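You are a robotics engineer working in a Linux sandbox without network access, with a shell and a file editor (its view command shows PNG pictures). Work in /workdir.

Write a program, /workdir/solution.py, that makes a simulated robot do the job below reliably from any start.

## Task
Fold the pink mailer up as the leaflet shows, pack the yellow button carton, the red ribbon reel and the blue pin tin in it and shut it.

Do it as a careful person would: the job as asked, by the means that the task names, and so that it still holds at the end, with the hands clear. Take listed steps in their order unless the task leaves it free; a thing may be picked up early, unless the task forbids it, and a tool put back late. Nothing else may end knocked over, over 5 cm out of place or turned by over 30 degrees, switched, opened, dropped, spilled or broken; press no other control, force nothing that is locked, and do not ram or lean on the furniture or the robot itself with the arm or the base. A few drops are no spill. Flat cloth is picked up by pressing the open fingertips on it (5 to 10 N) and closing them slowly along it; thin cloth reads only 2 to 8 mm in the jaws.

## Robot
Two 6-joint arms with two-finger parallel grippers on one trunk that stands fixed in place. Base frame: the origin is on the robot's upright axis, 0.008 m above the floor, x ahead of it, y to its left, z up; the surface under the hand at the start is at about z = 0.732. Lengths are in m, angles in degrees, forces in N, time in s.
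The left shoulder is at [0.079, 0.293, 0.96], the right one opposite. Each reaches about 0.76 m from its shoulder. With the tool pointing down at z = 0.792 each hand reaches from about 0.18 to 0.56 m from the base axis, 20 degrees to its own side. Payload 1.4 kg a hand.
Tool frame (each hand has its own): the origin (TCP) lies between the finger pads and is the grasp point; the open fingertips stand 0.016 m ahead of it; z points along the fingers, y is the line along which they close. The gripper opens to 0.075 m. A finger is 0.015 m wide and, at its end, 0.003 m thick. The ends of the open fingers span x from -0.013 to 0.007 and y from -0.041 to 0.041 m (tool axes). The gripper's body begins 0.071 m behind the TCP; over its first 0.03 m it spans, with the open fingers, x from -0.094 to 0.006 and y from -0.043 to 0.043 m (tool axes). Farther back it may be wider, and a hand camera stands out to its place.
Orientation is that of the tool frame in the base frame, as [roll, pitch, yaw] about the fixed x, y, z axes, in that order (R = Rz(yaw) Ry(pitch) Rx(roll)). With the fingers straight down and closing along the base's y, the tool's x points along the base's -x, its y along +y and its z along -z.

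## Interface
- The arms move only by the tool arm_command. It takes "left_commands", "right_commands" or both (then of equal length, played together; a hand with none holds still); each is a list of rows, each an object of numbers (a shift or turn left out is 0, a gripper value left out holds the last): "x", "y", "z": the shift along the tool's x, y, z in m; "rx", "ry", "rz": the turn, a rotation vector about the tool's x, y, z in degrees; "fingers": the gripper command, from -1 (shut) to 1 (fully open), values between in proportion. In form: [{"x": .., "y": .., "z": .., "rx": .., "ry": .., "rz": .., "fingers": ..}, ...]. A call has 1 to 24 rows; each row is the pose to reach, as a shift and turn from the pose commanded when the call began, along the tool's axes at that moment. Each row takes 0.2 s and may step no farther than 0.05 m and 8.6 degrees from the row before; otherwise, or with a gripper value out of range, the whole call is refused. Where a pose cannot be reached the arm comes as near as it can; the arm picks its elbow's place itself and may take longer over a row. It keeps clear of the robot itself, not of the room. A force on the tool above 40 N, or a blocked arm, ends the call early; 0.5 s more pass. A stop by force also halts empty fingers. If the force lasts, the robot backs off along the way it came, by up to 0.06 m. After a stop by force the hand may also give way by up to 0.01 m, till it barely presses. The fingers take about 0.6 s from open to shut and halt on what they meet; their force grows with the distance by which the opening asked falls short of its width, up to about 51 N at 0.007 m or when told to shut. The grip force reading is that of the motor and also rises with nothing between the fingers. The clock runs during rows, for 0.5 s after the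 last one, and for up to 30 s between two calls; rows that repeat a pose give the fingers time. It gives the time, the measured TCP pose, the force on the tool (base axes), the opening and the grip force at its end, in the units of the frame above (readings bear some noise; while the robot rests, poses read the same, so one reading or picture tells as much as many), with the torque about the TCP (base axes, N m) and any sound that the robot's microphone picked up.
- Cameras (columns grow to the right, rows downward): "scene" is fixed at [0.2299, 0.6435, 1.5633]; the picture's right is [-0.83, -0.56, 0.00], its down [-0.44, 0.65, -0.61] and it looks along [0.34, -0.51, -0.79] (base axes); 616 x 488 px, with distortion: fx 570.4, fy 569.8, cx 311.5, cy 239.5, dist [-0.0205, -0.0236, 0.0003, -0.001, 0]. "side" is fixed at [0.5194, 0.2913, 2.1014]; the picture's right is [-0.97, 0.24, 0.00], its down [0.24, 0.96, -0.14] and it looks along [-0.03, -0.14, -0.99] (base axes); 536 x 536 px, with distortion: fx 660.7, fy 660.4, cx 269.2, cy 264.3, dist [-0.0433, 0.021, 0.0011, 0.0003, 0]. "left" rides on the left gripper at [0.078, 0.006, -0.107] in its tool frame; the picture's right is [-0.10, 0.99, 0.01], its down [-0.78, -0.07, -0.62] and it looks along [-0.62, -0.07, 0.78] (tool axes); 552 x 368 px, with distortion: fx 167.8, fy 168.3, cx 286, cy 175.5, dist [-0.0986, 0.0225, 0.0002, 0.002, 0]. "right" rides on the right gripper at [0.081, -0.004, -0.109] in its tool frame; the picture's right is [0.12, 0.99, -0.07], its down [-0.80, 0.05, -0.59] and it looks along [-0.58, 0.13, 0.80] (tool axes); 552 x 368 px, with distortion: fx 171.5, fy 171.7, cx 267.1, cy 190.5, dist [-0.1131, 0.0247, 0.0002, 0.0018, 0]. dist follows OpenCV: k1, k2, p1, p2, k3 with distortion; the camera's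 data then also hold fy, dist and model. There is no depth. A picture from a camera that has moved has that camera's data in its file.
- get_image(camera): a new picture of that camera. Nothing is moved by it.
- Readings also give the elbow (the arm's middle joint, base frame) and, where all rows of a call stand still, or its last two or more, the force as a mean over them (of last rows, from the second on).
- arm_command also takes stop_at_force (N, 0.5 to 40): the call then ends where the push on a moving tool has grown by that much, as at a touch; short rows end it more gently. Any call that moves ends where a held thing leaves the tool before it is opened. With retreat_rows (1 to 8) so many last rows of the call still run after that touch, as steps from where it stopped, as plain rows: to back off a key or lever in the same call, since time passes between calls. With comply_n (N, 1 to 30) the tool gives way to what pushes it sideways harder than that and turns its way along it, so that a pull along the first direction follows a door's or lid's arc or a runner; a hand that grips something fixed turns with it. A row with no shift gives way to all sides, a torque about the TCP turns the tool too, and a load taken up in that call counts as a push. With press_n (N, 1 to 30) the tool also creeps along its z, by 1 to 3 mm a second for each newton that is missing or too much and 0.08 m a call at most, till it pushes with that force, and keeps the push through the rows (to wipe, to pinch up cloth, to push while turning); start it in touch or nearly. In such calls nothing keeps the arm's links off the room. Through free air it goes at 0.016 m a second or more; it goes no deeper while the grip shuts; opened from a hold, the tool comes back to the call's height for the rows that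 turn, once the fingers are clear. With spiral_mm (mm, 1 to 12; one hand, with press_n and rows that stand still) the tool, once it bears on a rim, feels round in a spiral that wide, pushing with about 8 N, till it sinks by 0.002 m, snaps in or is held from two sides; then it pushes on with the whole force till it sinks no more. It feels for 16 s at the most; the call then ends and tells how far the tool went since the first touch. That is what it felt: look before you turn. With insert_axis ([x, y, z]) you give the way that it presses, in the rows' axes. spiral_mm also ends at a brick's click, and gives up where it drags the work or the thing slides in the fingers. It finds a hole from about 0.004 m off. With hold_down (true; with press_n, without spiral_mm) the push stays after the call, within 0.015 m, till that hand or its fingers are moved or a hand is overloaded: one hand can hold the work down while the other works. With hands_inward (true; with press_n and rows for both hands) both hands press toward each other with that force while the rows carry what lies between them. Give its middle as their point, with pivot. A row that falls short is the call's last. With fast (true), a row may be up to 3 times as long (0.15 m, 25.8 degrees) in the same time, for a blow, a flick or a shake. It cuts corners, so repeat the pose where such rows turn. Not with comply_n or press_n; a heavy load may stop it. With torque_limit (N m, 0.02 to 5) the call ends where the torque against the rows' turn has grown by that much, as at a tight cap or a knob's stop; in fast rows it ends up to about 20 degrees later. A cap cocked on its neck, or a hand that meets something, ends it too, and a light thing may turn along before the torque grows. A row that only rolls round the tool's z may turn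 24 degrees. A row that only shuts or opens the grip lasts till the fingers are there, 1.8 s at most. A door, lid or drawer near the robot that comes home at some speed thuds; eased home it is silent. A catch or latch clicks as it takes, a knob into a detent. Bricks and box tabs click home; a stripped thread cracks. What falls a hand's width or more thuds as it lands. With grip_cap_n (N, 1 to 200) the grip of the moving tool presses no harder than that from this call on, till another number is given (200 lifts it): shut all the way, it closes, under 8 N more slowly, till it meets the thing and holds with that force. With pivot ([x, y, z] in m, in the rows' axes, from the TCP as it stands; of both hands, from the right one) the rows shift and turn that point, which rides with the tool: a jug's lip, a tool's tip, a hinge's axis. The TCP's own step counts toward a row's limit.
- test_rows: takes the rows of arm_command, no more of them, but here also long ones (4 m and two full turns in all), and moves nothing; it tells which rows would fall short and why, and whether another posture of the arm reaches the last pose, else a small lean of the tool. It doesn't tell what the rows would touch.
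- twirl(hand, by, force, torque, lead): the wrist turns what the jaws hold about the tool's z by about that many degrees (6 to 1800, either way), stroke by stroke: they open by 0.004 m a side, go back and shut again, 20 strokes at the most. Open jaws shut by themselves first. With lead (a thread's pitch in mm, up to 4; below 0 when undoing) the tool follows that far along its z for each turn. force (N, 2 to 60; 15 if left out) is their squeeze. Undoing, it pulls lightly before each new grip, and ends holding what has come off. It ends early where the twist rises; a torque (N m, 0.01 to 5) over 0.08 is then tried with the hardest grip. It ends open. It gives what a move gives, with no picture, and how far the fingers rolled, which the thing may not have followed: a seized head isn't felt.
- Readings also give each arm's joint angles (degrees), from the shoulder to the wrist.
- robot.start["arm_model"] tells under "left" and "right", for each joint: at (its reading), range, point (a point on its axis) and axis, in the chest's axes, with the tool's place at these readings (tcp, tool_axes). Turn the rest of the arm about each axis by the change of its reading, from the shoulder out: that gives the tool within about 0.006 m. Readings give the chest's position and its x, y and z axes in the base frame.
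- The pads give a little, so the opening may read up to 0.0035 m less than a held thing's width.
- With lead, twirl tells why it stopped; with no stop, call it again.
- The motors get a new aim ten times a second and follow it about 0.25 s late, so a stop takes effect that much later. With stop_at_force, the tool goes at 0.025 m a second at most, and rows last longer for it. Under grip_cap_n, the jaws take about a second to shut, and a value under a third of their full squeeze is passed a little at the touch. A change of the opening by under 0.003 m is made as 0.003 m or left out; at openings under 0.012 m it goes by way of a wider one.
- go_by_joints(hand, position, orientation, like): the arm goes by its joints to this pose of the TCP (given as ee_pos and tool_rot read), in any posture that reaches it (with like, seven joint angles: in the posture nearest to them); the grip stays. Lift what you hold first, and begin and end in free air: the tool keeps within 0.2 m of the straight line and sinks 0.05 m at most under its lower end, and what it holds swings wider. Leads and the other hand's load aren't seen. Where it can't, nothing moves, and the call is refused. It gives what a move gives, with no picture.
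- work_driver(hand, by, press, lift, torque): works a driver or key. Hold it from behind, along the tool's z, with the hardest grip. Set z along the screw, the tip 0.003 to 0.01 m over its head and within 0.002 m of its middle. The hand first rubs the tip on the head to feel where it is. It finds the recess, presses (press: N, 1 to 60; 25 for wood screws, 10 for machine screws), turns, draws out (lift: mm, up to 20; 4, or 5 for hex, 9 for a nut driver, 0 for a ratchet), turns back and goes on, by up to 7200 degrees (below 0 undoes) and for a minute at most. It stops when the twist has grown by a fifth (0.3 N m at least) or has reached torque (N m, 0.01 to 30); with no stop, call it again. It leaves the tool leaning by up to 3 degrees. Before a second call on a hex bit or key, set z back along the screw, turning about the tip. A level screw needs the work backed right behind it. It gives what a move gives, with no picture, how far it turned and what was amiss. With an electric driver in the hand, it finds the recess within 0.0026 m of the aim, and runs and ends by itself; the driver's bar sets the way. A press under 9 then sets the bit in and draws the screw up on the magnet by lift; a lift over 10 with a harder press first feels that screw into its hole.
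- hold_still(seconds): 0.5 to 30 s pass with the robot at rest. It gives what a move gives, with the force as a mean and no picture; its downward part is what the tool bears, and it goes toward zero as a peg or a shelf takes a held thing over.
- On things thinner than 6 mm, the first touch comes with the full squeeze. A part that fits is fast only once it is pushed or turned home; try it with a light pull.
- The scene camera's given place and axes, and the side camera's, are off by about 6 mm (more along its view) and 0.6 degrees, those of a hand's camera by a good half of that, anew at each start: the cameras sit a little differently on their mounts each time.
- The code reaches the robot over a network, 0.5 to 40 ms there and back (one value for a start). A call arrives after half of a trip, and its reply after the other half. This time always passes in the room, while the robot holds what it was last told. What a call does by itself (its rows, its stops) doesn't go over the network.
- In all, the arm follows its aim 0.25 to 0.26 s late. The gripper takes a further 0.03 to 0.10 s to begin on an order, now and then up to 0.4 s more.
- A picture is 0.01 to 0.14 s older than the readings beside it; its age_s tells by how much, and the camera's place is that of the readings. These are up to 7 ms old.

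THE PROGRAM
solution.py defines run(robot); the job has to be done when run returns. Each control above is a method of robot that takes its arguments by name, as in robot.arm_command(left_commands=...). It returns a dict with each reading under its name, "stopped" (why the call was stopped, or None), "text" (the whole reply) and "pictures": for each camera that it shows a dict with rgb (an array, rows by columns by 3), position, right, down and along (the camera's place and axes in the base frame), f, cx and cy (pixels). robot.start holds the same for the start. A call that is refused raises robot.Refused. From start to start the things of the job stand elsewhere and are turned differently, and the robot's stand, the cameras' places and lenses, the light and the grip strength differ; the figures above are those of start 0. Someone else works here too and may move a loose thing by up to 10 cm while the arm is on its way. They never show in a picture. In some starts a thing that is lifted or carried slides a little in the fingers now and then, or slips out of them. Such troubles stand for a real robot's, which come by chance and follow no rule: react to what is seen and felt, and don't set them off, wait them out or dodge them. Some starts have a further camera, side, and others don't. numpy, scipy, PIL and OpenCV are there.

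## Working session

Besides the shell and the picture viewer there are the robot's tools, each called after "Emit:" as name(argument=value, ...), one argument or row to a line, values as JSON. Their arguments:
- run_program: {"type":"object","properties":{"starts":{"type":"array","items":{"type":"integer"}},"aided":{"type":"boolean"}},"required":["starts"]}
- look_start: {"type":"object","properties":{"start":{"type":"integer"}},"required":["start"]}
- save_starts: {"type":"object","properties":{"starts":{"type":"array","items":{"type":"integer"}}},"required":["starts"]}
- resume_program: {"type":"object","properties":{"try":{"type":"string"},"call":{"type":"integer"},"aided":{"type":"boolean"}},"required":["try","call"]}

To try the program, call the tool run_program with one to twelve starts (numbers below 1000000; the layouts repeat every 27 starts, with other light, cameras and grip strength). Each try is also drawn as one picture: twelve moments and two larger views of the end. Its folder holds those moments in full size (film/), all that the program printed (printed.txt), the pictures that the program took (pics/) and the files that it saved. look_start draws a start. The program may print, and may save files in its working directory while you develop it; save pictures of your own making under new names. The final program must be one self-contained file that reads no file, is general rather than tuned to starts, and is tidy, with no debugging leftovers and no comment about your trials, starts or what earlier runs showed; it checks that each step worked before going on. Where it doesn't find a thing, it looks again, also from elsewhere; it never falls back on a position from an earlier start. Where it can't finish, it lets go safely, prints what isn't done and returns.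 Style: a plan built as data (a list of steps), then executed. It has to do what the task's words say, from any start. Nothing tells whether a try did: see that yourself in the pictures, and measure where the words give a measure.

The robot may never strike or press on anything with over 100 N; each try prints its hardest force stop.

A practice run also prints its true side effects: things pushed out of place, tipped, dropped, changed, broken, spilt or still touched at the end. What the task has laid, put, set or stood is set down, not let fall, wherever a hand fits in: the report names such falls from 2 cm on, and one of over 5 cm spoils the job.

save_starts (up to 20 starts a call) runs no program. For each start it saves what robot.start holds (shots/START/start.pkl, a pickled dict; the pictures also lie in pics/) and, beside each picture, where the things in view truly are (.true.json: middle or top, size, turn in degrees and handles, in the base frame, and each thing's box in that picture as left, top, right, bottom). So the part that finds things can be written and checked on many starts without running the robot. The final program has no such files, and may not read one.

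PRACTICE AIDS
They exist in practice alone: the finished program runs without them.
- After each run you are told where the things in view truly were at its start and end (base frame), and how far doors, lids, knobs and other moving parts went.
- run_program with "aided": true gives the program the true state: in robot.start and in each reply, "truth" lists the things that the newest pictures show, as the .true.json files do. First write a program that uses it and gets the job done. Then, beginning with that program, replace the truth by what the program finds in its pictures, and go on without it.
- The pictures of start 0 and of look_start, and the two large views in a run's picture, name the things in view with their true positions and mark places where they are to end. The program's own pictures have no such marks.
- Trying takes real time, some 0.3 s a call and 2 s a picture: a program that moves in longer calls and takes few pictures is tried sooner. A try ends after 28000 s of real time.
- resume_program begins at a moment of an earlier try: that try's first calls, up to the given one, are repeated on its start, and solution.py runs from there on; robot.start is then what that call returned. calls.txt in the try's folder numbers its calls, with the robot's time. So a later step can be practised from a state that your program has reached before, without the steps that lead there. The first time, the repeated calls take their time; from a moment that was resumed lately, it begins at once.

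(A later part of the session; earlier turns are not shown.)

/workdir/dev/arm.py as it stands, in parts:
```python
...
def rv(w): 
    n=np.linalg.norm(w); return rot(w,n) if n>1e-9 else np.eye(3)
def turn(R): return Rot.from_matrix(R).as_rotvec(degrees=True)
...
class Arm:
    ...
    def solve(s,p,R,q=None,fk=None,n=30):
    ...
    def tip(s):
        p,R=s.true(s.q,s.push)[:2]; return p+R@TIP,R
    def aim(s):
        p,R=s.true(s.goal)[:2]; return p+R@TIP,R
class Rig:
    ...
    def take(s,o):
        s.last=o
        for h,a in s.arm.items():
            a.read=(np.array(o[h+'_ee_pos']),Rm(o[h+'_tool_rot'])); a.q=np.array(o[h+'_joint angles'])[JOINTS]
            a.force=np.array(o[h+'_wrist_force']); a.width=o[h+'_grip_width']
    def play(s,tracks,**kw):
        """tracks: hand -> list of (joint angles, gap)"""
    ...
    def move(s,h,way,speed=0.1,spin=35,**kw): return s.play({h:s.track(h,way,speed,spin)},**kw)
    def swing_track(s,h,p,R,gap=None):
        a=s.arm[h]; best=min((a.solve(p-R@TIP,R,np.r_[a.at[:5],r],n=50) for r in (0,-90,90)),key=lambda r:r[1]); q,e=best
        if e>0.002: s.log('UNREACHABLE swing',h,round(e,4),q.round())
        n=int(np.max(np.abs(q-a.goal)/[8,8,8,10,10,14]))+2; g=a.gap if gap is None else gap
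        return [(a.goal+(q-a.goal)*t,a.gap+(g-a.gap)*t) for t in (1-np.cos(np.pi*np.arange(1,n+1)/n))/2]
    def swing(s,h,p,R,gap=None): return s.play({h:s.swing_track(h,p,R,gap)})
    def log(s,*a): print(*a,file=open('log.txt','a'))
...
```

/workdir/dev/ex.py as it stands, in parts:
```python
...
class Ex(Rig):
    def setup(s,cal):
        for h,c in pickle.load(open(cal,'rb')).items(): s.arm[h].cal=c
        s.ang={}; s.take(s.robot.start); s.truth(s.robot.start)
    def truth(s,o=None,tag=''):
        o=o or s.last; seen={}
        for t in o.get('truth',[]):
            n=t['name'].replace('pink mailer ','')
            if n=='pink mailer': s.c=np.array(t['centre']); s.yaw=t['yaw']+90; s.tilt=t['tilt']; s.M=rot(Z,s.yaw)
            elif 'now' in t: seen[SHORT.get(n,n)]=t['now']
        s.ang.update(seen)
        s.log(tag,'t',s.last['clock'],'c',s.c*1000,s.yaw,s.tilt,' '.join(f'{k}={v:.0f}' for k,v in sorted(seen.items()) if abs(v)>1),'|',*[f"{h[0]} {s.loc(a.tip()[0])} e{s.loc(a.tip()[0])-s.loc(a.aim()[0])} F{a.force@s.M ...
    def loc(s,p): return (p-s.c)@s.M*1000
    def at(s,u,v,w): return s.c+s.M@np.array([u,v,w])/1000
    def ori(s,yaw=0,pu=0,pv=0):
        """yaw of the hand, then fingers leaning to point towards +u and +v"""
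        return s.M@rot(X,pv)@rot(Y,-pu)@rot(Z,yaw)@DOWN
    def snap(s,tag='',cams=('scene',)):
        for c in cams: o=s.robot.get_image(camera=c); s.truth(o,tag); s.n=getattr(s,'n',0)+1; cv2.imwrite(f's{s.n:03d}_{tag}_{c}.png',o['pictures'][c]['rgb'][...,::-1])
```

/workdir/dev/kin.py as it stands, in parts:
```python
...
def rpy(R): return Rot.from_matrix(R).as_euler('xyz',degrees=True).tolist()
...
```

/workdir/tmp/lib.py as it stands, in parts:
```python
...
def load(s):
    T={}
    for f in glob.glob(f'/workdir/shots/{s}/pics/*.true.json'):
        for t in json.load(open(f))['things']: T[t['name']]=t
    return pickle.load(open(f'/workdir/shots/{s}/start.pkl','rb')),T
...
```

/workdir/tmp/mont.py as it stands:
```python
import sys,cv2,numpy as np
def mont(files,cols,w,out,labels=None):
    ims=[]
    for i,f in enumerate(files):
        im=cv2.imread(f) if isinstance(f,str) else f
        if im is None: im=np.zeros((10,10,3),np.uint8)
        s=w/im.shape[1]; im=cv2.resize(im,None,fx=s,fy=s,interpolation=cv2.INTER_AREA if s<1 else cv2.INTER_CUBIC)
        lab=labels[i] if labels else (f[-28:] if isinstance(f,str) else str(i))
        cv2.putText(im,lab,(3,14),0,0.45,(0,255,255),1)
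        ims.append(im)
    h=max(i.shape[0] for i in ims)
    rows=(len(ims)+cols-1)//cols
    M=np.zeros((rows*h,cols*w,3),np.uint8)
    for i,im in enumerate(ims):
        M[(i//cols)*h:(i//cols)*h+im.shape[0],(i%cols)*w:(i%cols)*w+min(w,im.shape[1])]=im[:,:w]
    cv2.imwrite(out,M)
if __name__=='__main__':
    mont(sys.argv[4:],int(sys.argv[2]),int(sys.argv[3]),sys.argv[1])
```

Emit:
run_program(
  starts=[7],
  aided=true,
)

```text
start 7: the program ran to its end; ended at 74 s after 52 calls; force stops 0; side effects: notions mailer right side is still touched; picture: runs/006_start7/film.png
truly, at the start (base frame, m): pink mailer middle [0.348, 0.094, 0.741], turned -79.0 degrees; yellow button carton middle [0.457, -0.227, 0.757], turned 136.0 degrees; pink mailer inside top [0.352, 0.095, 0.742], turned -79.0 degrees; red ribbon reel middle [0.307, -0.225, 0.758], turned 7.0 degrees; blue pin tin middle [0.376, -0.238, 0.756], turned 52.0 degrees; pink mailer front wall middle [0.259, 0.077, 0.741], turned to 0.0 degrees (shut 90.0, open 0.0); pink mailer right front ear middle [0.283, -0.037, 0.741], turned to -0.0 degrees (shut 90.0, open 0.0); notions board middle [0.373, -0.232, 0.744], turned -87.0 degrees; pink mailer right outer wall middle [0.372, -0.028, 0.741], turned to -0.0 degrees (shut 90.0, open 0.0); pink mailer right wall top middle [0.379, -0.063, 0.741], turned to 0.0 degrees (shut 90.0, open 0.0); pink mailer right inner wall middle [0.385, -0.096, 0.741], turned to 0.0 degrees (shut 90.0, open 0.0); pink mailer left front ear middle [0.237, 0.191, 0.741], turned to -0.0 degrees (shut 90.0, open 0.0); pink mailer back wall middle [0.437, 0.112, 0.741], turned to -0.0 degrees (shut 90.0, open 0.0); pink mailer left outer wall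 middle [0.323, 0.217, 0.741], turned to -0.0 degrees (shut 90.0, open 0.0); pink mailer right back ear middle [0.458, -0.002, 0.741], turned to 0.0 degrees (shut 90.0, open 0.0); pink mailer left wall top middle [0.316, 0.251, 0.741], turned to 0.0 degrees (shut 90.0, open 0.0)
truly, at the end (base frame, m): pink mailer middle [0.356, 0.101, 0.741], turned -82.0 degrees; yellow button carton middle [0.457, -0.227, 0.757], turned 136.0 degrees; pink mailer inside top [0.36, 0.101, 0.742], turned -82.0 degrees; red ribbon reel middle [0.307, -0.225, 0.758], turned 7.0 degrees; blue pin tin middle [0.376, -0.238, 0.756], turned 52.0 degrees; pink mailer right outer wall middle [0.373, -0.023, 0.741], turned to -0.0 degrees (shut 90.0, open 0.0); pink mailer right wall top middle [0.377, -0.058, 0.741], turned to 0.0 degrees (shut 90.0, open 0.0); pink mailer right inner wall middle [0.382, -0.092, 0.741], turned to -0.0 degrees (shut 90.0, open 0.0); pink mailer right front ear middle [0.283, -0.026, 0.741], turned to 0.0 degrees (shut 90.0, open 0.0); pink mailer right back ear middle [0.46, -0.002, 0.741], turned to 0.0 degrees (shut 90.0, open 0.0); pink mailer front wall middle [0.267, 0.089, 0.741], turned to 0.6 degrees (shut 90.0, open 0.0); pink mailer left front ear middle [0.252, 0.204, 0.741], turned to -0.0 degrees (shut 90.0, open 0.0); pink mailer back wall middle [0.446, 0.113, 0.741], turned to -0.0 degrees (shut 90.0, open 0.0); pink mailer right lid wing middle [0.549, 0.02, 0.741], turned to 0.0 degrees (shut 90.0, open 0.0); pink mailer left outer wall middle [0.339, 0.225, 0.741], turned to -0.0 degrees (shut 90.0, open 0.0); pink mailer left wall top middle [0.335, 0.259, 0.741], turned to 0.0 degrees (shut 90.0, open 0.0)
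truly, parts that move: pink mailer front wall turns from 90 (shut) to 0 (open) degrees: 0 at the start, 0 to 0.6 on the way, 0.6 at the end; pink mailer right front ear turns from 90 (shut) to 0 (open) degrees: -0 at the start, -0 to -0 on the way, 0 at the end; pink mailer right outer wall turns from 90 (shut) to 0 (open) degrees: -0 at the start, -0 to -0 on the way, -0 at the end; pink mailer right wall top turns from 90 (shut) to 0 (open) degrees: 0 at the start, 0 to 0 on the way, 0 at the end; pink mailer right inner wall turns from 90 (shut) to 0 (open) degrees: 0 at the start, 0 to 0 on the way, -0 at the end; pink mailer left front ear turns from 90 (shut) to 0 (open) degrees: -0 at the start, -0 to -0 on the way, -0 at the end; pink mailer back wall turns from 90 (shut) to 0 (open) degrees: -0 at the start, -0 to -0 on the way, -0 at the end; pink mailer left outer wall turns from 90 (shut) to 0 (open) degrees: -0 at the start, -0 to -0 on the way, -0 at the end
```

```bash
cd /workdir; head -28 runs/006_start7/log.txt; python3 tmp/mont.py tmp/a.png 2 616 runs/006_start7/s00[1-4]*.png
```

```text
 t 0.0 c [348.  94. 741.] 11.0 0  | l [-88.7 -42.1 190. ] e[-0.  -0.1  0.1] F[ 0.3 -0.6 -0.6]
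r above t 3.5 c [348.  94. 741.] 11.0 0  | l [-136.1   32.3   77.8] e[-1.1  2.3 -2.2] F[ 1.1 -2.6 -0.8] r [  -2.8 -113.9   55.7] e[-2.8 -3.9 -4.4] F[ 0.7 -0.   1.1]
r 20 t 4.8 c [348.  94. 741.] 11.0 0  | l [-136.1   32.3   77.8] e[-1.1  2.3 -2.2] F[ 1.8 -2.9 -0.1] r [  -2.  -111.3   19.8] e[-2.  -1.3 -0.2] F[ 0.6 -0.9  0.9]
r 10 t 5.5 c [348.  94. 741.] 11.0 0  | l [-136.1   32.3   77.8] e[-1.1  2.3 -2.2] F[ 1.4 -2.2 -0.4] r [  -2.1 -110.4   11.5] e[-2.1 -0.4  1.5] F[ 0.1 -0.2  1.6]
r 6 t 6.3 c [348.  94. 741.] 11.0 0  | l [-136.1   32.3   77.8] e[-1.1  2.3 -2.2] F[ 0.8 -2.  -0.5] r [  -1.9 -110.1    7.6] e[-2.  -0.   1.6] F[ 0.6 -0.   1.2]
r 3 t 7.0 c [348.  94. 741.] 11.0 0  | l [-136.1   32.3   77.8] e[-1.1  2.3 -2.2] F[ 1.  -2.6 -0.1] r [  -1.8 -109.3    4.2] e[-1.8  0.7  1.2] F[ 0.9 -0.8  0.9]
r 0 t 7.7 c [348.  94. 741.] 11.0 0  | l [-136.1   32.3   77.8] e[-1.1  2.3 -2.2] F[ 2.2 -2.3 -1.1] r [  -1.2 -109.2    2.5] e[-1.3  0.8  2.5] F[1.1 0.1 1.9]
r -3 t 8.4 c [348.  94. 741.] 11.0 0  | l [-136.1   32.3   77.8] e[-1.1  2.3 -2.2] F[ 0.8 -2.3 -0.4] r [  -1.2 -109.2    2.5] e[-1.3  0.8  5.5] F[ 0.3 -1.2  3. ]
r -6 t 9.2 c [347.  95. 741.] 11.0 0  | l [-135.3   31.2   77.8] e[-1.1  2.3 -2.2] F[ 1.3 -2.5  0.5] r [  -0.6 -109.8    2.2] e[-1.5  1.4  8.2] F[-0.1 -2.5  6. ]
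r -9 t 9.9 c [347.  95. 741.] 11.0 0  | l [-135.3   31.2   77.8] e[-1.1  2.3 -2.2] F[ 0.7 -2.3 -0.3] r [  -0.5 -109.2    1.9] e[-0.5  0.9 10.9] F[-0.8 -1.3  5.9]
l 20 t 11.8 c [347.  96. 741.] 11.0 0  | l [-133.    32.6   18.8] e[-2.8  3.6 -1.2] F[-1.4 -1.1  1.2] r [  -0.7 -110.1    2. ] e[-0.5  1.  11. ] F[ 0.3 -2.5  5.9]
l 5 t 12.7 c [347.  96. 741.] 11.0 0  | l [-133.    34.4    3.3] e[-3.   4.4 -1.7] F[-0.2 -0.1  2.4] r [  -0.8 -109.8    2.1] e[-0.6  1.2 11.2] F[ 0.8 -2.6  6. ]
l 0 t 13.4 c [347.  96. 741.] 11.0 0  | l [-132.3   33.6   -1.1] e[-2.3  3.6 -1.1] F[-0.6  0.   2. ] r [  -1.1 -110.     1.5] e[-1.   1.1 10.5] F[-0.4 -2.1  5.6]
l -3 t 14.2 c [347.  96. 741.] 11.0 0  | l [-132.2   33.4   -3.5] e[-2.2  3.3 -0.5] F[-0.3  0.3  3.9] r [  -1.1 -110.     1.5] e[-1.   1.1 10.5] F[ 0.1 -2.8  5.8]
l -5 t 14.9 c [347.  96. 741.] 11.0 0  | l [-132.1   33.4   -3.5] e[-2.1  3.3  1.5] F[-0.1  0.1  5.3] r [  -1.1 -110.     1.5] e[-1.   1.1 10.5] F[-0.6 -1.2  6.5]
down t 14.9 c [347.  96. 741.] 11.0 0  | l [-132.1   33.4   -3.5] e[-2.1  3.3  1.5] F[-0.1  0.1  5.3] r [  -1.1 -110.     1.5] e[-1.   1.1 10.5] F[-0.6 -1.2  6.5]
down t 14.9 c [347.  96. 741.] 11.0 0  | l [-132.1   33.4   -3.5] e[-2.1  3.3  1.5] F[-0.1  0.1  5.3] r [  -1.1 -110.     1.5] e[-1.   1.1 10.5] F[-0.6 -1.2  6.5]
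u -124 t 15.9 c [347.  96. 741.] 11.0 0  | l [-125.9   30.2   -2.8] e[-1.9  0.2  0.1] F[-2.5  3.   1.1] r [  -0.8 -109.9    1.5] e[-0.6  1.2 10.5] F[-0.  -2.8  6. ]
u -120 t 16.6 c [348.  96. 741.] 11.0 0  | l [-124.7   31.3   -3.6] e[-3.7  1.1 -0.7] F[-2.7  2.2  2.2] r [  -1.7 -109.7    1.5] e[-0.6  1.2 10.5] F[-1.2 -1.9  6.1]
u -115 t 17.3 c [349.  97. 741.] 10.0 0  | l [-123.8   30.    -3.5] e[-7.1  2.8 -0.6] F[-3.   1.9  2.5] r [  -0.5 -109.7    1.8] e[-0.1  2.  10.9] F[-0.4 -2.6  7. ]
u -110 t 18.2 c [353.  99. 741.] 9.0 0  | l [-123.    30.7   -3.3] e[-8.2  4.  -0.4] F[-3.2  1.7  1.5] r [  -1.7 -109.7    1.8] e[ 1.   3.3 10.8] F[-1.1 -1.9  6.3]
a 5 t 19.3 c [356. 100. 741.] 8.0 0  | l [-121.1   29.2    2.8] e[-6.7  1.7 -1.7] F[-0.4 -0.6 -1.3] r [  -2.4 -109.5    1.5] e[ 1.5  4.1 10.5] F[ 0.2 -1.7  5.6]
a 10 t 20.2 c [356. 100. 741.] 8.0 0  | l [-113.9   29.     6.9] e[-3.7 -0.9 -2.2] F[-0.4  0.4 -1.7] r [  -2.4 -109.5    1.5] e[ 1.5  4.1 10.5] F[ 0.5 -1.6  5.8]
a 20 t 21.1 c [356. 100. 741.] 8.0 0  | l [-110.3   28.2   16.1] e[-2.4 -1.8 -1.7] F[-1.1 -0.9 -1.7] r [  -2.4 -109.5    1.5] e[ 1.5  4.1 10.5] F[-0.  -1.   5.4]
a 30 t 22.0 c [356. 100. 741.] 8.0 0  | l [-107.7   27.8   24.1] e[-3.6 -2.1 -1.9] F[-0.5  0.4 -2.9] r [  -2.4 -109.5    1.5] e[ 1.5  4.1 10.5] F[-0.8 -1.5  5.2]
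lift t 22.0 c [356. 100. 741.] 8.0 0  | l [-107.7   27.8   24.1] e[-3.6 -2.1 -1.9] F[-0.5  0.4 -2.9] r [  -2.4 -109.5    1.5] e[ 1.5  4.1 10.5] F[-0.8 -1.5  5.2]
lift t 22.0 c [356. 100. 741.] 8.0 0  | l [-107.7   27.8   24.1] e[-3.6 -2.1 -1.9] F[-0.5  0.4 -2.9] r [  -2.4 -109.5    1.5] e[ 1.5  4.1 10.5] F[-0.8 -1.5  5.2]
a 45 t 23.0 c [356. 100. 741.] 8.0 0  | l [-95.4  28.4  32.8] e[-2.4 -1.6 -1.2] F[-0.9 -0.5 -1.8] r [  -2.4 -109.5    1.5] e[ 1.5  4.1 10.5] F[ 0.4 -1.4  5.6]
```

View /workdir/tmp/a.png

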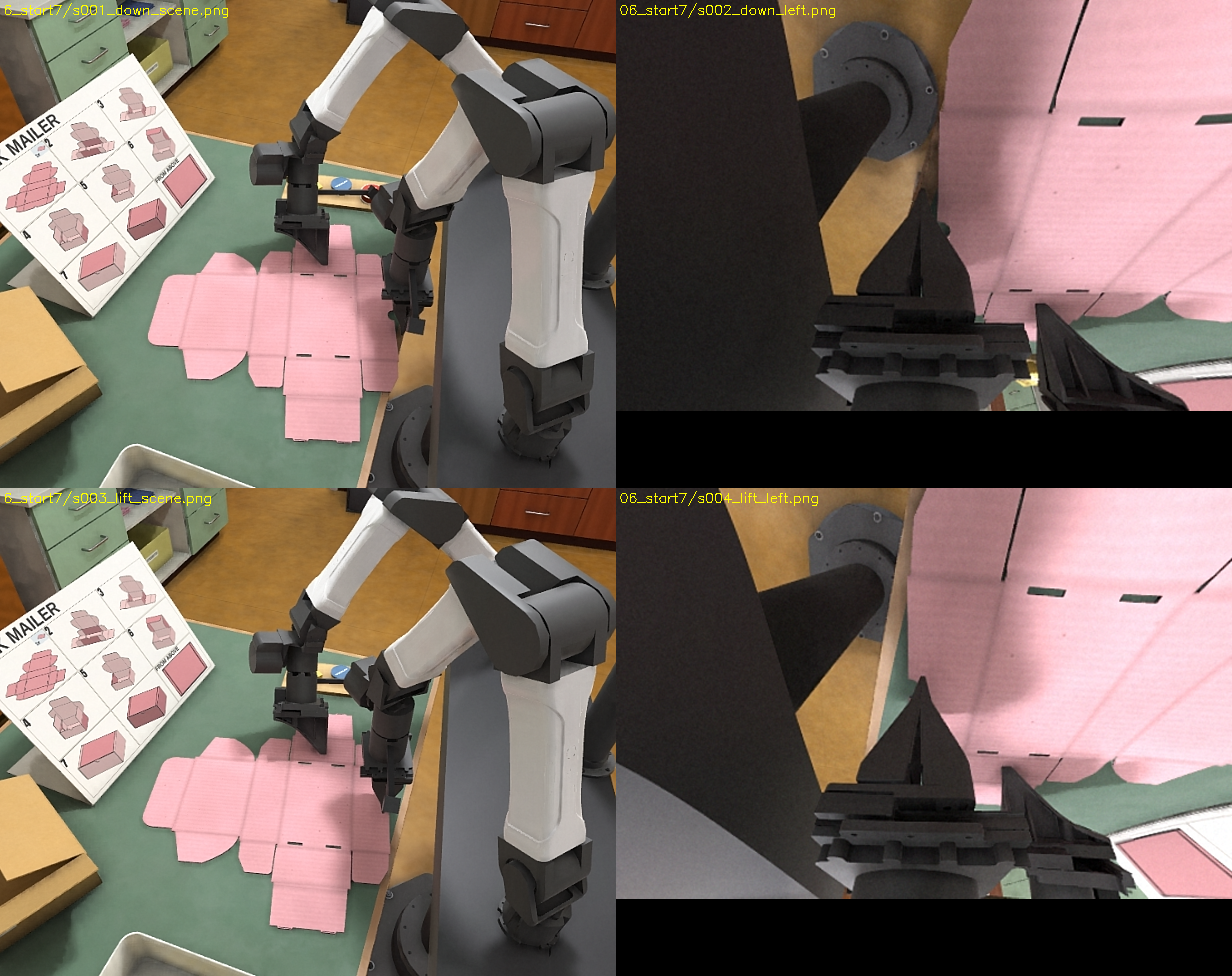

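```bash
cd /workdir; python3 - <<'E'
s=open('dev/ex.py').read()
a=s.index("        s.log(tag,'t'"); b=s.index("\n",a)
s=s[:a]+"""        f=lambda v:','.join(f'{x:.0f}' for x in v)
        if tag is not None: s.log(tag,'c',f(s.c*1000),f([s.yaw,s.tilt]),' '.join(f'{k}={v:.0f}' for k,v in sorted(seen.items()) if abs(v)>1),'|',*[f"{h[0]} {f(s.loc(a.tip()[0]))} e{f(s.loc(a.tip()[0])-s.loc(a.aim()[0]))} F{f(a.force@s.M)}" for h,a in s.arm.items() if h in s.moved])"""+s[b:]
s=s.replace("s.ang={};","s.ang={}; s.moved=[];").replace("    def loc(","    def play(s,tracks,**kw): s.moved=list(tracks); return Rig.play(s,tracks,**kw)\n    def loc(").replace("s.truth(o,tag); s.n","s.truth(o,tag if c==cams[0] else None); s.n")
open('dev/ex.py','w').write(s)
E
cat > solution.py <<'E'
import sys; sys.path[:0]=['/workdir/dev']
from ex import *
def run(robot):
    g=Ex(robot); g.setup('/workdir/tmp/cal7.pkl'); at,ori=g.at,g.ori
    g.swing('left',at(0,240,100),ori(0,0,0),0)
    R=ori(90,0,25)
    g.swing('right',at(0,-50,60),R,0.075)
    g.move('right',[(at(0,-50,10),R,None),(at(0,-50,-15),R,None)],0.05); g.truth(tag='hold')
    for name,L in [('v0',ori(0,0,0)),('y25',ori(0,0,-25)),('x0',ori(90,0,0)),('x20',ori(90,0,-20)),('x40',ori(90,0,-40)),('y60',ori(0,0,-58)),('y45',ori(0,0,-45))]:
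        g.swing('left',at(0,240,50),L,0)
        g.move('left',[(at(0,235,10),L,0),(at(0,235,-5),L,0),(at(0,225,-4),L,0),(at(0,210,-3),L,0)],0.04); g.truth(tag=name+' in')
        for z in (2,6,12,20):
            g.move('left',[(at(0,208,z),L,0)],0.03); g.truth(tag=f'  z {z}')
        g.snap(name)
        if name!='y45': g.move('left',[(at(0,240,25),L,0),(at(0,240,60),L,0)]); g.truth(tag='  off')
    def arc(a,r): return at(0,93+r*np.cos(np.radians(a)),r*np.sin(np.radians(a)))
    g.move('left',[(arc(25,110),L,0),(arc(45,100),L,0),(arc(55,70),L,0),(arc(60,45),L,0)],0.06); g.snap('mid')
    for a in (45,30,60,90,75,60,45,90,110,90,75,60):
        g.move('left',[(arc(a,45),L,0)],0.05); g.truth(tag=f'a {a}')
    g.move('left',[(at(0,240,50),L,0)]); g.snap('free')
    for i in range(3): g.take(robot.hold_still(seconds=10)); g.truth(tag='wait')
E
```

```text
(no output)
```

Emit:
run_program(
  starts=[7],
  aided=true,
)

```text
start 7: the program crashed; ended at 2 s after 2 calls; force stops 0; side effects: none; picture: runs/007_start7/film.png
truly, at the start (base frame, m): pink mailer middle [0.348, 0.094, 0.741], turned -79.0 degrees; yellow button carton middle [0.457, -0.227, 0.757], turned 136.0 degrees; pink mailer inside top [0.352, 0.095, 0.742], turned -79.0 degrees; red ribbon reel middle [0.307, -0.225, 0.758], turned 7.0 degrees; blue pin tin middle [0.376, -0.238, 0.756], turned 52.0 degrees; pink mailer front wall middle [0.259, 0.077, 0.741], turned to 0.0 degrees (shut 90.0, open 0.0); pink mailer right front ear middle [0.283, -0.037, 0.741], turned to -0.0 degrees (shut 90.0, open 0.0); notions board middle [0.373, -0.232, 0.744], turned -87.0 degrees; pink mailer right outer wall middle [0.372, -0.028, 0.741], turned to -0.0 degrees (shut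 90.0, open 0.0); pink mailer right wall top middle [0.379, -0.063, 0.741], turned to 0.0 degrees (shut 90.0, open 0.0); pink mailer right inner wall middle [0.385, -0.096, 0.741], turned to 0.0 degrees (shut 90.0, open 0.0); pink mailer left front ear middle [0.237, 0.191, 0.741], turned to -0.0 degrees (shut 90.0, open 0.0); pink mailer back wall middle [0.437, 0.112, 0.741], turned to -0.0 degrees (shut 90.0, open 0.0); pink mailer left outer wall middle [0.323, 0.217, 0.741], turned to -0.0 degrees (shut 90.0, open 0.0); pink mailer right back ear middle [0.458, -0.002, 0.741], turned to 0.0 degrees (shut 90.0, open 0.0); pink mailer left wall top middle [0.316, 0.251, 0.741], turned to 0.0 degrees (shut 90.0, open 0.0)
truly, at the end (base frame, m): pink mailer middle [0.348, 0.094, 0.741], turned -79.0 degrees; yellow button carton middle [0.457, -0.227, 0.757], turned 136.0 degrees; pink mailer inside top [0.352, 0.095, 0.742], turned -79.0 degrees; red ribbon reel middle [0.307, -0.225, 0.758], turned 7.0 degrees; blue pin tin middle [0.376, -0.238, 0.756], turned 52.0 degrees; pink mailer left inner wall middle [0.31, 0.285, 0.741], turned to 0.0 degrees (shut 90.0, open 0.0); pink mailer left wall top middle [0.316, 0.251, 0.741], turned to 0.0 degrees (shut 90.0, open 0.0); pink mailer left outer wall middle [0.323, 0.217, 0.741], turned to -0.0 degrees (shut 90.0, open 0.0); pink mailer left front ear middle [0.237, 0.191, 0.741], turned to -0.0 degrees (shut 90.0, open 0.0); pink mailer left back ear middle [0.412, 0.226, 0.741], turned to 0.0 degrees (shut 90.0, open 0.0); notions board middle [0.373, -0.232, 0.744], turned -87.0 degrees; pink mailer left lid wing middle [0.504, 0.233, 0.741], turned to 0.0 degrees (shut 90.0, open 0.0); pink mailer right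 inner wall middle [0.385, -0.096, 0.741], turned to 0.0 degrees (shut 90.0, open 0.0); pink mailer right wall top middle [0.379, -0.063, 0.741], turned to 0.0 degrees (shut 90.0, open 0.0); small yellow t-shirt middle [0.447, 0.563, 0.774], its own corners (two of the hem, then the upper outer ends) [[0.414, 0.555, 0.752], [0.439, 0.545, 0.745], [0.496, 0.471, 0.744], [0.43, 0.665, 0.745]], the middle of its top edge [0.492, 0.575, 0.745], 21% lying open; pink mailer front wall middle [0.259, 0.077, 0.741], turned to 0.0 degrees (shut 90.0, open 0.0)
truly, parts that move: pink mailer front wall turns from 90 (shut) to 0 (open) degrees: 0 at the start, 0 to 0 on the way, 0 at the end; pink mailer right front ear turns from 90 (shut) to 0 (open) degrees: -0 at the start, -0 to -0 on the way, -0 at the end; pink mailer right outer wall turns from 90 (shut) to 0 (open) degrees: -0 at the start, -0 to -0 on the way, -0 at the end; pink mailer right wall top turns from 90 (shut) to 0 (open) degrees: 0 at the start, 0 to 0 on the way, 0 at the end; pink mailer right inner wall turns from 90 (shut) to 0 (open) degrees: 0 at the start, 0 to 0 on the way, 0 at the end; pink mailer left front ear turns from 90 (shut) to 0 (open) degrees: -0 at the start, -0 to -0 on the way, -0 at the end; pink mailer back wall turns from 90 (shut) to 0 (open) degrees: -0 at the start, -0 to -0 on the way, -0 at the end; pink mailer left outer wall turns from 90 (shut) to 0 (open) degrees: -0 at the start, -0 to -0 on the way, -0 at the end
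Traceback (most recent call last):
  File "solution.py", line 7, in run
    g.swing('right',at(0,-50,60),R,0.075)
    ~~~~~~~^^^^^^^^^^^^^^^^^^^^^^^^^^^^^^
  File "/workdir/dev/arm.py", line 101, in swing
    def swing(s,h,p,R,gap=None): return s.play({h:s.swing_track(h,p,R,gap)})
                                        ~~~~~~^^^^^^^^^^^^^^^^^^^^^^^^^^^^^^
  File "/workdir/dev/ex.py", line 21, in play
    def play(s,tracks,**kw): s.moved=list(tracks); return Rig.play(s,tracks,**kw)
                                                          ~~~~~~~~^^^^^^^^^^^^^^^
  File "/workdir/dev/arm.py", line 76, in play
    o=s.robot.arm_command(**cmds,fast=True,**kw); s.take(o)
Refused: row 3 steps farther than a row can; nothing moved
```

```bash
cd /workdir; cat > last.sh <<'E'
#!/bin/bash
ls -d /workdir/runs/* | sort -V | tail -1
E
chmod +x last.sh; d=$(./last.sh); cat $d/log.txt; python3 tmp/mont.py tmp/a.png 3 480 $d/s0*.png
```

```text
 c 348,94,741 11,0  |[ WARN:0@0.007] global loadsave.cpp:275 findDecoder imread_('/workdir/runs/007_start7/s0*.png'): can't open/read file: check file path/integrity
```

View /workdir/tmp/a.png

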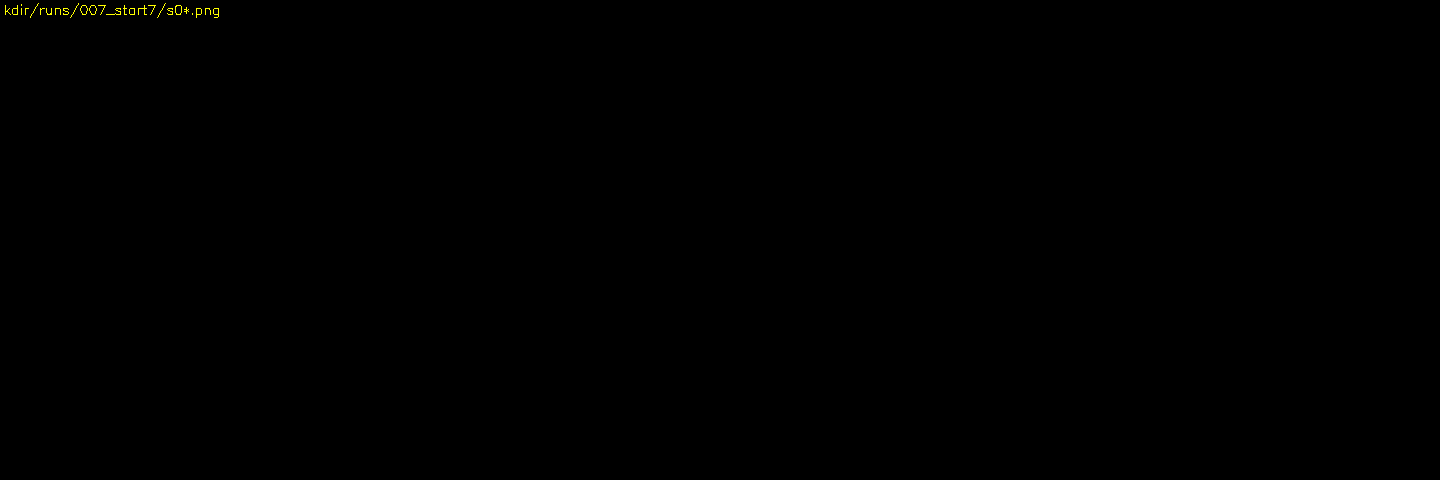

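```bash
cd /workdir; sed -i 's/\[8,8,8,10,10,14\]/[6,6,6,7,7,9]/' dev/arm.py; cat > tmp/dry.py <<'E'
import sys,os,pickle,runpy; sys.path[:0]=['/workdir/dev']
from arm import *
class Mock:
    class Refused(Exception): pass
    def __init__(s):
        s.start,_=pickle.load(open('/workdir/runs/005_start7/out.pkl','rb')); s.o=dict(s.start); s.a={h:Arm(s.start,h) for h in('left','right')}
    def arm_command(s,**kw):
        for h,a in s.a.items():
            p0,R0=a.sent; pl,Rl=p0,R0
            for r in kw.get(h+'_commands',[]):
                p=p0+R0@[r[k] for k in 'xyz']; R=R0@rv(np.array([r['r'+k] for k in 'xyz']))
                assert np.linalg.norm(p-pl)<.15 and np.linalg.norm(turn(R@Rl.T))<25.8,'row too long'
                pl,Rl=p,R; a.goal,_=a.solve(p,R,None,a.chain)
            a.sent=(pl,Rl); s.o[h+'_ee_pos']=pl; s.o[h+'_tool_rot']=rpy(Rl); s.o[h+'_joint angles']=np.insert(a.goal,2,0)
        return dict(s.o)
    def get_image(s,camera): return s.start
    def hold_still(s,seconds): return s.o
os.makedirs('/tmp/dry',exist_ok=True); os.chdir('/tmp/dry'); os.system('rm -f *')
runpy.run_path('/workdir/solution.py')['run'](Mock())
os.system('grep -A1 UNREACH log.txt | cut -c1-90 | head -20')
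E
python3 tmp/dry.py
```

```text
(no output)
```

Emit:
run_program(
  starts=[7],
  aided=true,
)

```text
start 7: the program ran to its end; ended at 119 s after 77 calls; force stops 0; side effects: tee tub was pushed out of place; picture: runs/008_start7/film.png
truly, at the start (base frame, m): pink mailer middle [0.348, 0.094, 0.741], turned -79.0 degrees; yellow button carton middle [0.457, -0.227, 0.757], turned 136.0 degrees; pink mailer inside top [0.352, 0.095, 0.742], turned -79.0 degrees; red ribbon reel middle [0.307, -0.225, 0.758], turned 7.0 degrees; blue pin tin middle [0.376, -0.238, 0.756], turned 52.0 degrees; pink mailer front wall middle [0.259, 0.077, 0.741], turned to 0.0 degrees (shut 90.0, open 0.0); pink mailer right front ear middle [0.283, -0.037, 0.741], turned to -0.0 degrees (shut 90.0, open 0.0); notions board middle [0.373, -0.232, 0.744], turned -87.0 degrees; pink mailer right outer wall middle [0.372, -0.028, 0.741], turned to -0.0 degrees (shut 90.0, open 0.0); pink mailer right wall top middle [0.379, -0.063, 0.741], turned to 0.0 degrees (shut 90.0, open 0.0); pink mailer right inner wall middle [0.385, -0.096, 0.741], turned to 0.0 degrees (shut 90.0, open 0.0); pink mailer left front ear middle [0.237, 0.191, 0.741], turned to -0.0 degrees (shut 90.0, open 0.0); pink mailer back wall middle [0.437, 0.112, 0.741], turned to -0.0 degrees (shut 90.0, open 0.0); pink mailer left outer wall middle [0.323, 0.217, 0.741], turned to -0.0 degrees (shut 90.0, open 0.0); pink mailer right back ear middle [0.458, -0.002, 0.741], turned to 0.0 degrees (shut 90.0, open 0.0); pink mailer left wall top middle [0.316, 0.251, 0.741], turned to 0.0 degrees (shut 90.0, open 0.0)
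truly, at the end (base frame, m): pink mailer middle [0.352, 0.082, 0.741], turned -80.0 degrees; yellow button carton middle [0.457, -0.227, 0.757], turned 136.0 degrees; pink mailer inside top [0.356, 0.083, 0.743], turned -80.0 degrees; red ribbon reel middle [0.307, -0.225, 0.758], turned 7.0 degrees; blue pin tin middle [0.376, -0.238, 0.756], turned 52.0 degrees; pink mailer right outer wall middle [0.374, -0.041, 0.741], turned to 0.0 degrees (shut 90.0, open 0.0); pink mailer left inner wall middle [0.318, 0.273, 0.741], turned to 0.0 degrees (shut 90.0, open 0.0); pink mailer front wall middle [0.263, 0.066, 0.741], turned to 0.0 degrees (shut 90.0, open 0.0); pink mailer back wall middle [0.441, 0.098, 0.741], turned to -0.0 degrees (shut 90.0, open 0.0); pink mailer right front ear middle [0.285, -0.048, 0.741], turned to 0.0 degrees (shut 90.0, open 0.0); pink mailer right back ear middle [0.461, -0.016, 0.741], turned to 0.0 degrees (shut 90.0, open 0.0); pink mailer right wall top middle [0.381, -0.075, 0.741], turned to 0.0 degrees (shut 90.0, open 0.0); pink mailer left wall top middle [0.324, 0.239, 0.741], turned to -0.0 degrees (shut 90.0, open 0.0); pink mailer left outer wall middle [0.33, 0.205, 0.741], turned to 0.0 degrees (shut 90.0, open 0.0); pink mailer right inner wall middle [0.387, -0.109, 0.741], turned to 0.0 degrees (shut 90.0, open 0.0); pink mailer left back ear middle [0.419, 0.212, 0.741], turned to 0.0 degrees (shut 90.0, open 0.0)
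truly, parts that move: pink mailer front wall turns from 90 (shut) to 0 (open) degrees: 0 at the start, 0 to 0 on the way, 0 at the end; pink mailer right front ear turns from 90 (shut) to 0 (open) degrees: -0 at the start, -0 to -0 on the way, 0 at the end; pink mailer right outer wall turns from 90 (shut) to 0 (open) degrees: -0 at the start, -0 to -0 on the way, 0 at the end; pink mailer right wall top turns from 90 (shut) to 0 (open) degrees: 0 at the start, 0 to 0 on the way, 0 at the end; pink mailer right inner wall turns from 90 (shut) to 0 (open) degrees: 0 at the start, 0 to 0 on the way, 0 at the end; pink mailer left front ear turns from 90 (shut) to 0 (open) degrees: -0 at the start, -0 to -0 on the way, 0 at the end; pink mailer back wall turns from 90 (shut) to 0 (open) degrees: -0 at the start, -0 to -0 on the way, -0 at the end; pink mailer left outer wall turns from 90 (shut) to 0 (open) degrees: -0 at the start, -0 to 5.5 on the way, 0 at the end
```

```bash
cd /workdir; d=$(./last.sh); cat $d/log.txt; python3 tmp/mont.py tmp/a.png 3 480 $d/s0*.png
```

```text
 c 348,94,741 11,0  |
hold c 348,94,741 11,0  | r 0,-47,3 e0,3,18 F-2,-3,11
v0 in c 348,94,741 11,0  | l 0,222,-1 e0,12,2 F-3,6,2
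  z 2 c 348,94,741 11,0  | l -1,222,0 e-1,14,-2 F-0,6,-2
  z 6 c 348,94,741 11,0 innerL=2 outerL=1 topL=2 | l -1,222,4 e-1,14,-2 F0,6,-2
  z 12 c 348,94,741 11,0 innerL=3 outerL=3 topL=3 | l -1,221,11 e-1,13,-1 F-1,4,-2
  z 20 c 348,94,741 11,0 innerL=4 outerL=5 topL=4 | l -1,220,18 e-1,12,-2 F0,3,-2
v0 c 348,94,741 11,0 innerL=4 outerL=5 topL=4 | l -1,220,18 e-1,12,-2 F0,3,-2
  off c 348,94,741 11,0  | l 4,242,60 e4,2,0 F1,-0,-1
y25 in c 348,94,741 11,0  | l 3,221,-2 e3,11,1 F2,8,4
  z 2 c 348,94,741 11,0  | l 1,221,-2 e1,13,-4 F2,6,-0
  z 6 c 348,94,741 11,0  | l 1,221,-0 e1,13,-6 F1,5,-2
  z 12 c 348,94,741 11,0 innerL=1 outerL=3 topL=2 | l 2,221,6 e2,13,-6 F-0,5,-3
  z 20 c 348,94,741 11,0 innerL=3 outerL=5 topL=3 | l 1,220,15 e1,12,-5 F-0,3,-2
y25 c 348,94,741 11,0 innerL=3 outerL=5 topL=3 | l 1,220,15 e1,12,-5 F-0,3,-2
  off c 348,94,741 11,0  | l 2,245,58 e2,5,-2 F1,-0,-1
x0 in c 348,94,741 11,0  | l -3,226,-2 e-3,16,1 F1,6,4
  z 2 c 348,94,741 11,0  | l -4,226,-2 e-4,18,-4 F-1,6,-2
  z 6 c 348,94,741 11,0 innerL=1 outerL=1 topL=1 | l -4,226,2 e-4,18,-4 F-1,5,-2
  z 12 c 348,94,741 11,0 innerL=2 outerL=3 topL=2 | l -3,226,8 e-3,18,-4 F-1,4,-2
  z 20 c 348,94,741 11,0 innerL=3 outerL=6 topL=4 | l -3,224,16 e-3,16,-4 F-1,2,-2
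x0 c 348,94,741 11,0 innerL=3 outerL=6 topL=4 | l -3,224,16 e-3,16,-4 F-1,2,-2
  off c 348,94,741 11,0  | l 2,249,59 e2,9,-1 F-0,-1,-2
x20 in c 349,93,741 11,0  | l 12,225,-1 e13,14,2 F1,9,6
  z 2 c 349,93,741 10,0  | l 9,225,-1 e13,17,-3 F2,8,1
  z 6 c 349,93,741 10,0  | l 2,211,5 e2,3,-1 F-1,-0,-2
  z 12 c 349,93,741 10,0  | l 0,208,11 e0,-0,-1 F-1,1,-2
  z 20 c 349,93,741 10,0  | l 1,207,19 e1,-1,-1 F-0,0,-2
x20 c 349,93,741 10,0  | l 1,207,19 e1,-1,-1 F-0,0,-2
  off c 349,93,741 10,0  | l 6,243,62 e6,3,2 F1,0,-2
x40 in c 349,93,741 10,0  | l 18,221,2 e18,11,5 F3,6,9
  z 2 c 349,93,741 10,0  | l 13,217,3 e13,9,1 F1,3,-1
  z 6 c 349,93,741 11,0  | l 14,214,4 e10,6,-2 F2,4,-0
  z 12 c 349,93,741 11,0  | l -5,206,10 e-5,-2,-2 F2,-1,-2
  z 20 c 349,93,741 11,0  | l -5,206,18 e-5,-2,-2 F2,-1,-1
x40 c 349,93,741 11,0  | l -5,206,18 e-5,-2,-2 F2,-1,-1
  off c 349,93,741 11,0  | l 3,243,58 e3,3,-2 F0,-1,-2
STOPPED stopped in row 3 (left hand): the arm was blocked (forearm on something outside); the commanded pose is now the measured one
y60 in c 349,93,741 10,0  | l -4,239,49 e0,0,0 F1,0,-0
STOPPED stopped in row 7 (left hand): the arm was blocked; the commanded pose is now the measured one
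  z 2 c 349,93,741 10,0  | l -3,225,28 e0,0,0 F-1,-1,-1
  z 6 c 349,93,741 10,0  | l 0,209,10 e0,1,4 F-0,1,2
  z 12 c 349,93,741 10,0  | l 0,209,12 e0,1,0 F1,2,-2
  z 20 c 349,93,741 10,0  | l -1,208,20 e-1,-0,0 F1,1,-3
y60 c 349,93,741 10,0  | l -1,208,20 e-1,-0,0 F1,1,-3
  off c 349,93,741 10,0  | l 1,241,61 e1,1,1 F1,1,-1
y45 in c 350,92,741 10,0  | l 8,221,-1 e9,9,2 F2,8,2
  z 2 c 352,82,741 10,0  | l 1,219,1 e1,1,-1 F2,2,-2
  z 6 c 352,82,741 10,0  | l 0,209,6 e0,1,0 F2,2,-1
  z 12 c 352,82,741 10,0  | l 1,208,12 e1,0,0 F0,2,-2
  z 20 c 352,82,741 10,0  | l -1,207,21 e-1,-1,1 F1,1,-3
y45 c 352,82,741 10,0  | l -1,207,21 e-1,-1,1 F1,1,-3
mid c 352,82,741 10,0  | l 1,118,43 e1,2,4 F0,1,1
a 45 c 352,82,741 10,0  | l 6,127,36 e6,2,4 F-2,-1,1
a 30 c 352,82,741 10,0  | l 5,134,26 e5,2,3 F-4,-1,2
a 60 c 352,82,741 10,0  | l 1,116,40 e1,1,1 F2,0,-2
a 90 c 352,82,741 10,0  | l -0,96,44 e-0,3,-1 F2,1,-1
a 75 c 352,82,741 10,0  | l 7,107,46 e7,2,3 F-2,-0,2
a 60 c 352,82,741 10,0  | l 5,118,42 e5,2,3 F-2,-1,1
a 45 c 352,82,741 10,0  | l 5,126,35 e5,1,3 F-3,-1,1
a 90 c 352,82,741 10,0  | l -1,96,44 e-1,3,-1 F2,1,-2
a 110 c 352,82,741 10,0  | l 1,79,45 e1,1,2 F-0,1,1
a 90 c 352,82,741 10,0  | l 5,97,47 e5,4,2 F-0,-0,-2
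a 75 c 352,82,741 10,0  | l 6,107,47 e6,2,4 F-3,-1,0
a 60 c 352,82,741 10,0  | l 5,118,42 e5,2,3 F-2,-1,1
free c 352,82,741 10,0  | l 8,243,53 e8,3,3 F-2,-1,1
wait c 352,82,741 10,0  | l 6,243,54 e6,3,4 F-2,-1,2
wait c 352,82,741 10,0  | l 6,243,54 e6,3,4 F-3,-1,-0
wait c 352,82,741 10,0  | l 6,243,54 e6,3,4 F-2,-2,0
```

View /workdir/tmp/a.png

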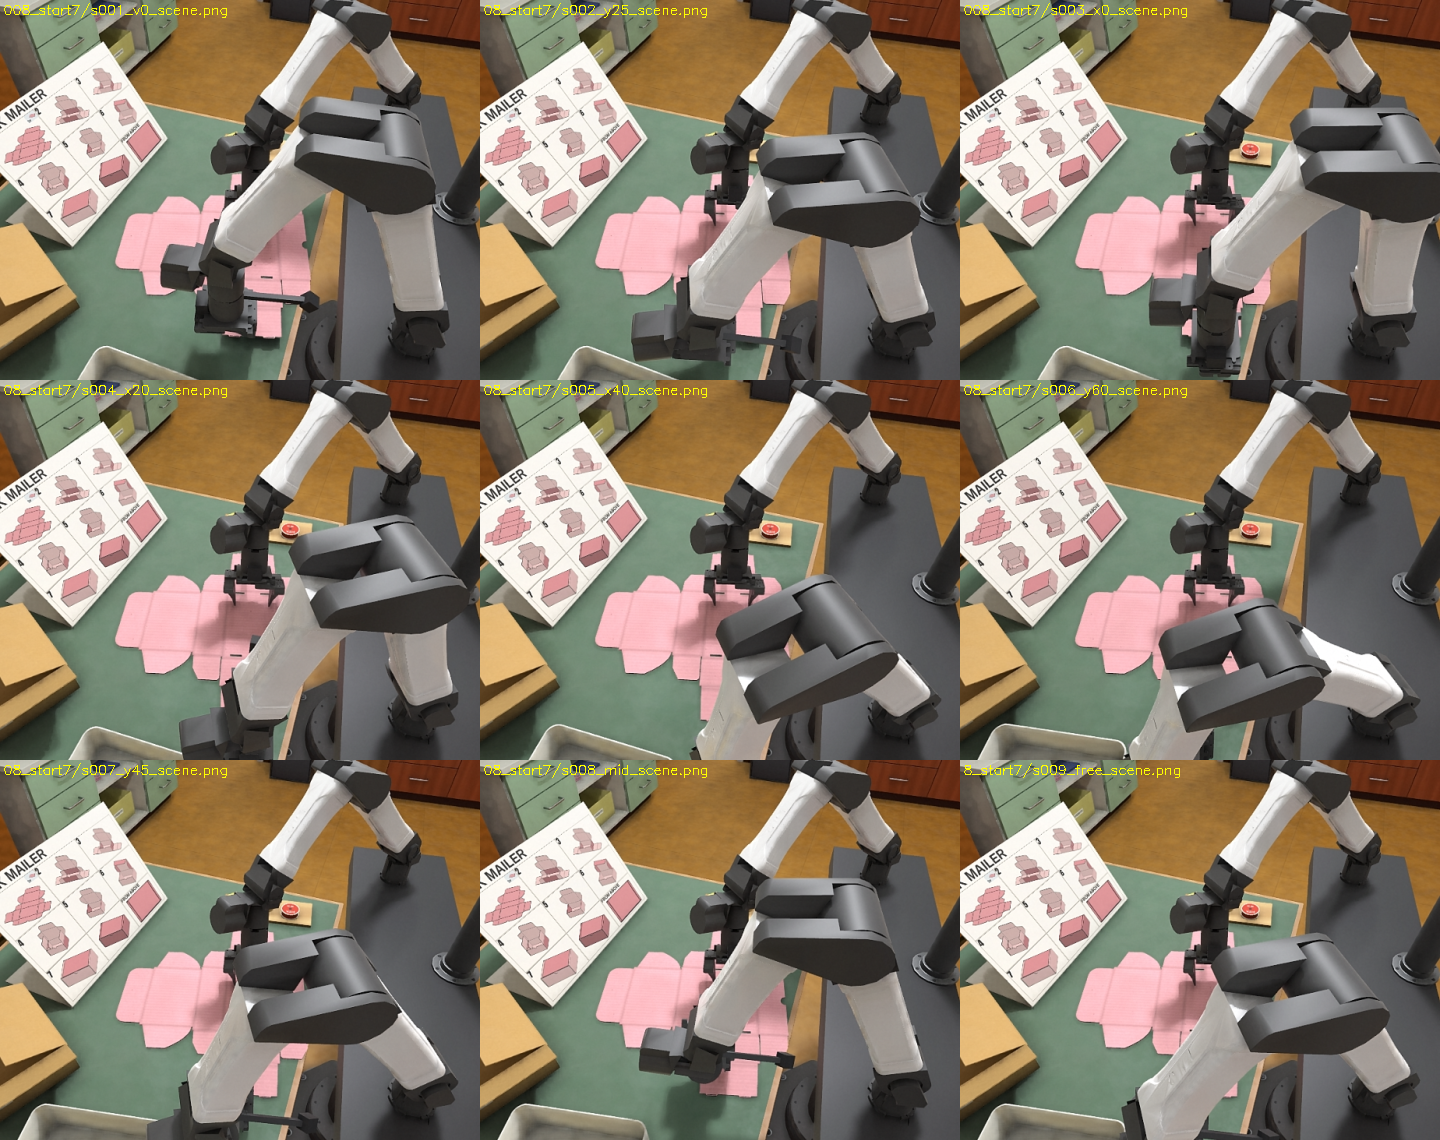

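```bash
cd /workdir; cat > solution.py <<'E'
import sys; sys.path[:0]=['/workdir/dev']
from ex import *
def run(robot):
    g=Ex(robot); g.setup('/workdir/tmp/cal7.pkl'); at,ori=g.at,g.ori
    L=ori(-90,10,-25)
    g.swing('left',at(-130,25,60),L,0)
    R=ori(90,0,30)
    g.swing('right',at(15,-20,60),R,0.075)
    g.move('right',[(at(15,-20,10),R,None),(at(15,-20,-18),R,None)],0.05); g.truth(tag='hold')
    g.move('left',[(at(-128,25,10),L,0),(at(-128,25,-4),L,0),(at(-110,25,-3),L,0)],0.04); g.truth(tag='in')
    def arc(a,r): return at(-59-r*np.cos(np.radians(a)),25,r*np.sin(np.radians(a))-2)
    for a in (10,20,30,45,60):
        g.move('left',[(arc(a,50),L,0)],0.03); g.truth(tag=f'a {a}')
    g.snap('lift',('scene','left'))
    for a in (40,20,60,90,70,50,30,70,90,110,120,90,60,30):
        g.move('left',[(arc(a,48),L,0)],0.05); g.truth(tag=f'a {a}')
    g.snap('end',('scene','left'))
    for i in range(3): g.take(robot.hold_still(seconds=10)); g.truth(tag='wait')
E
python3 tmp/dry.py
```

```text
(no output)
```

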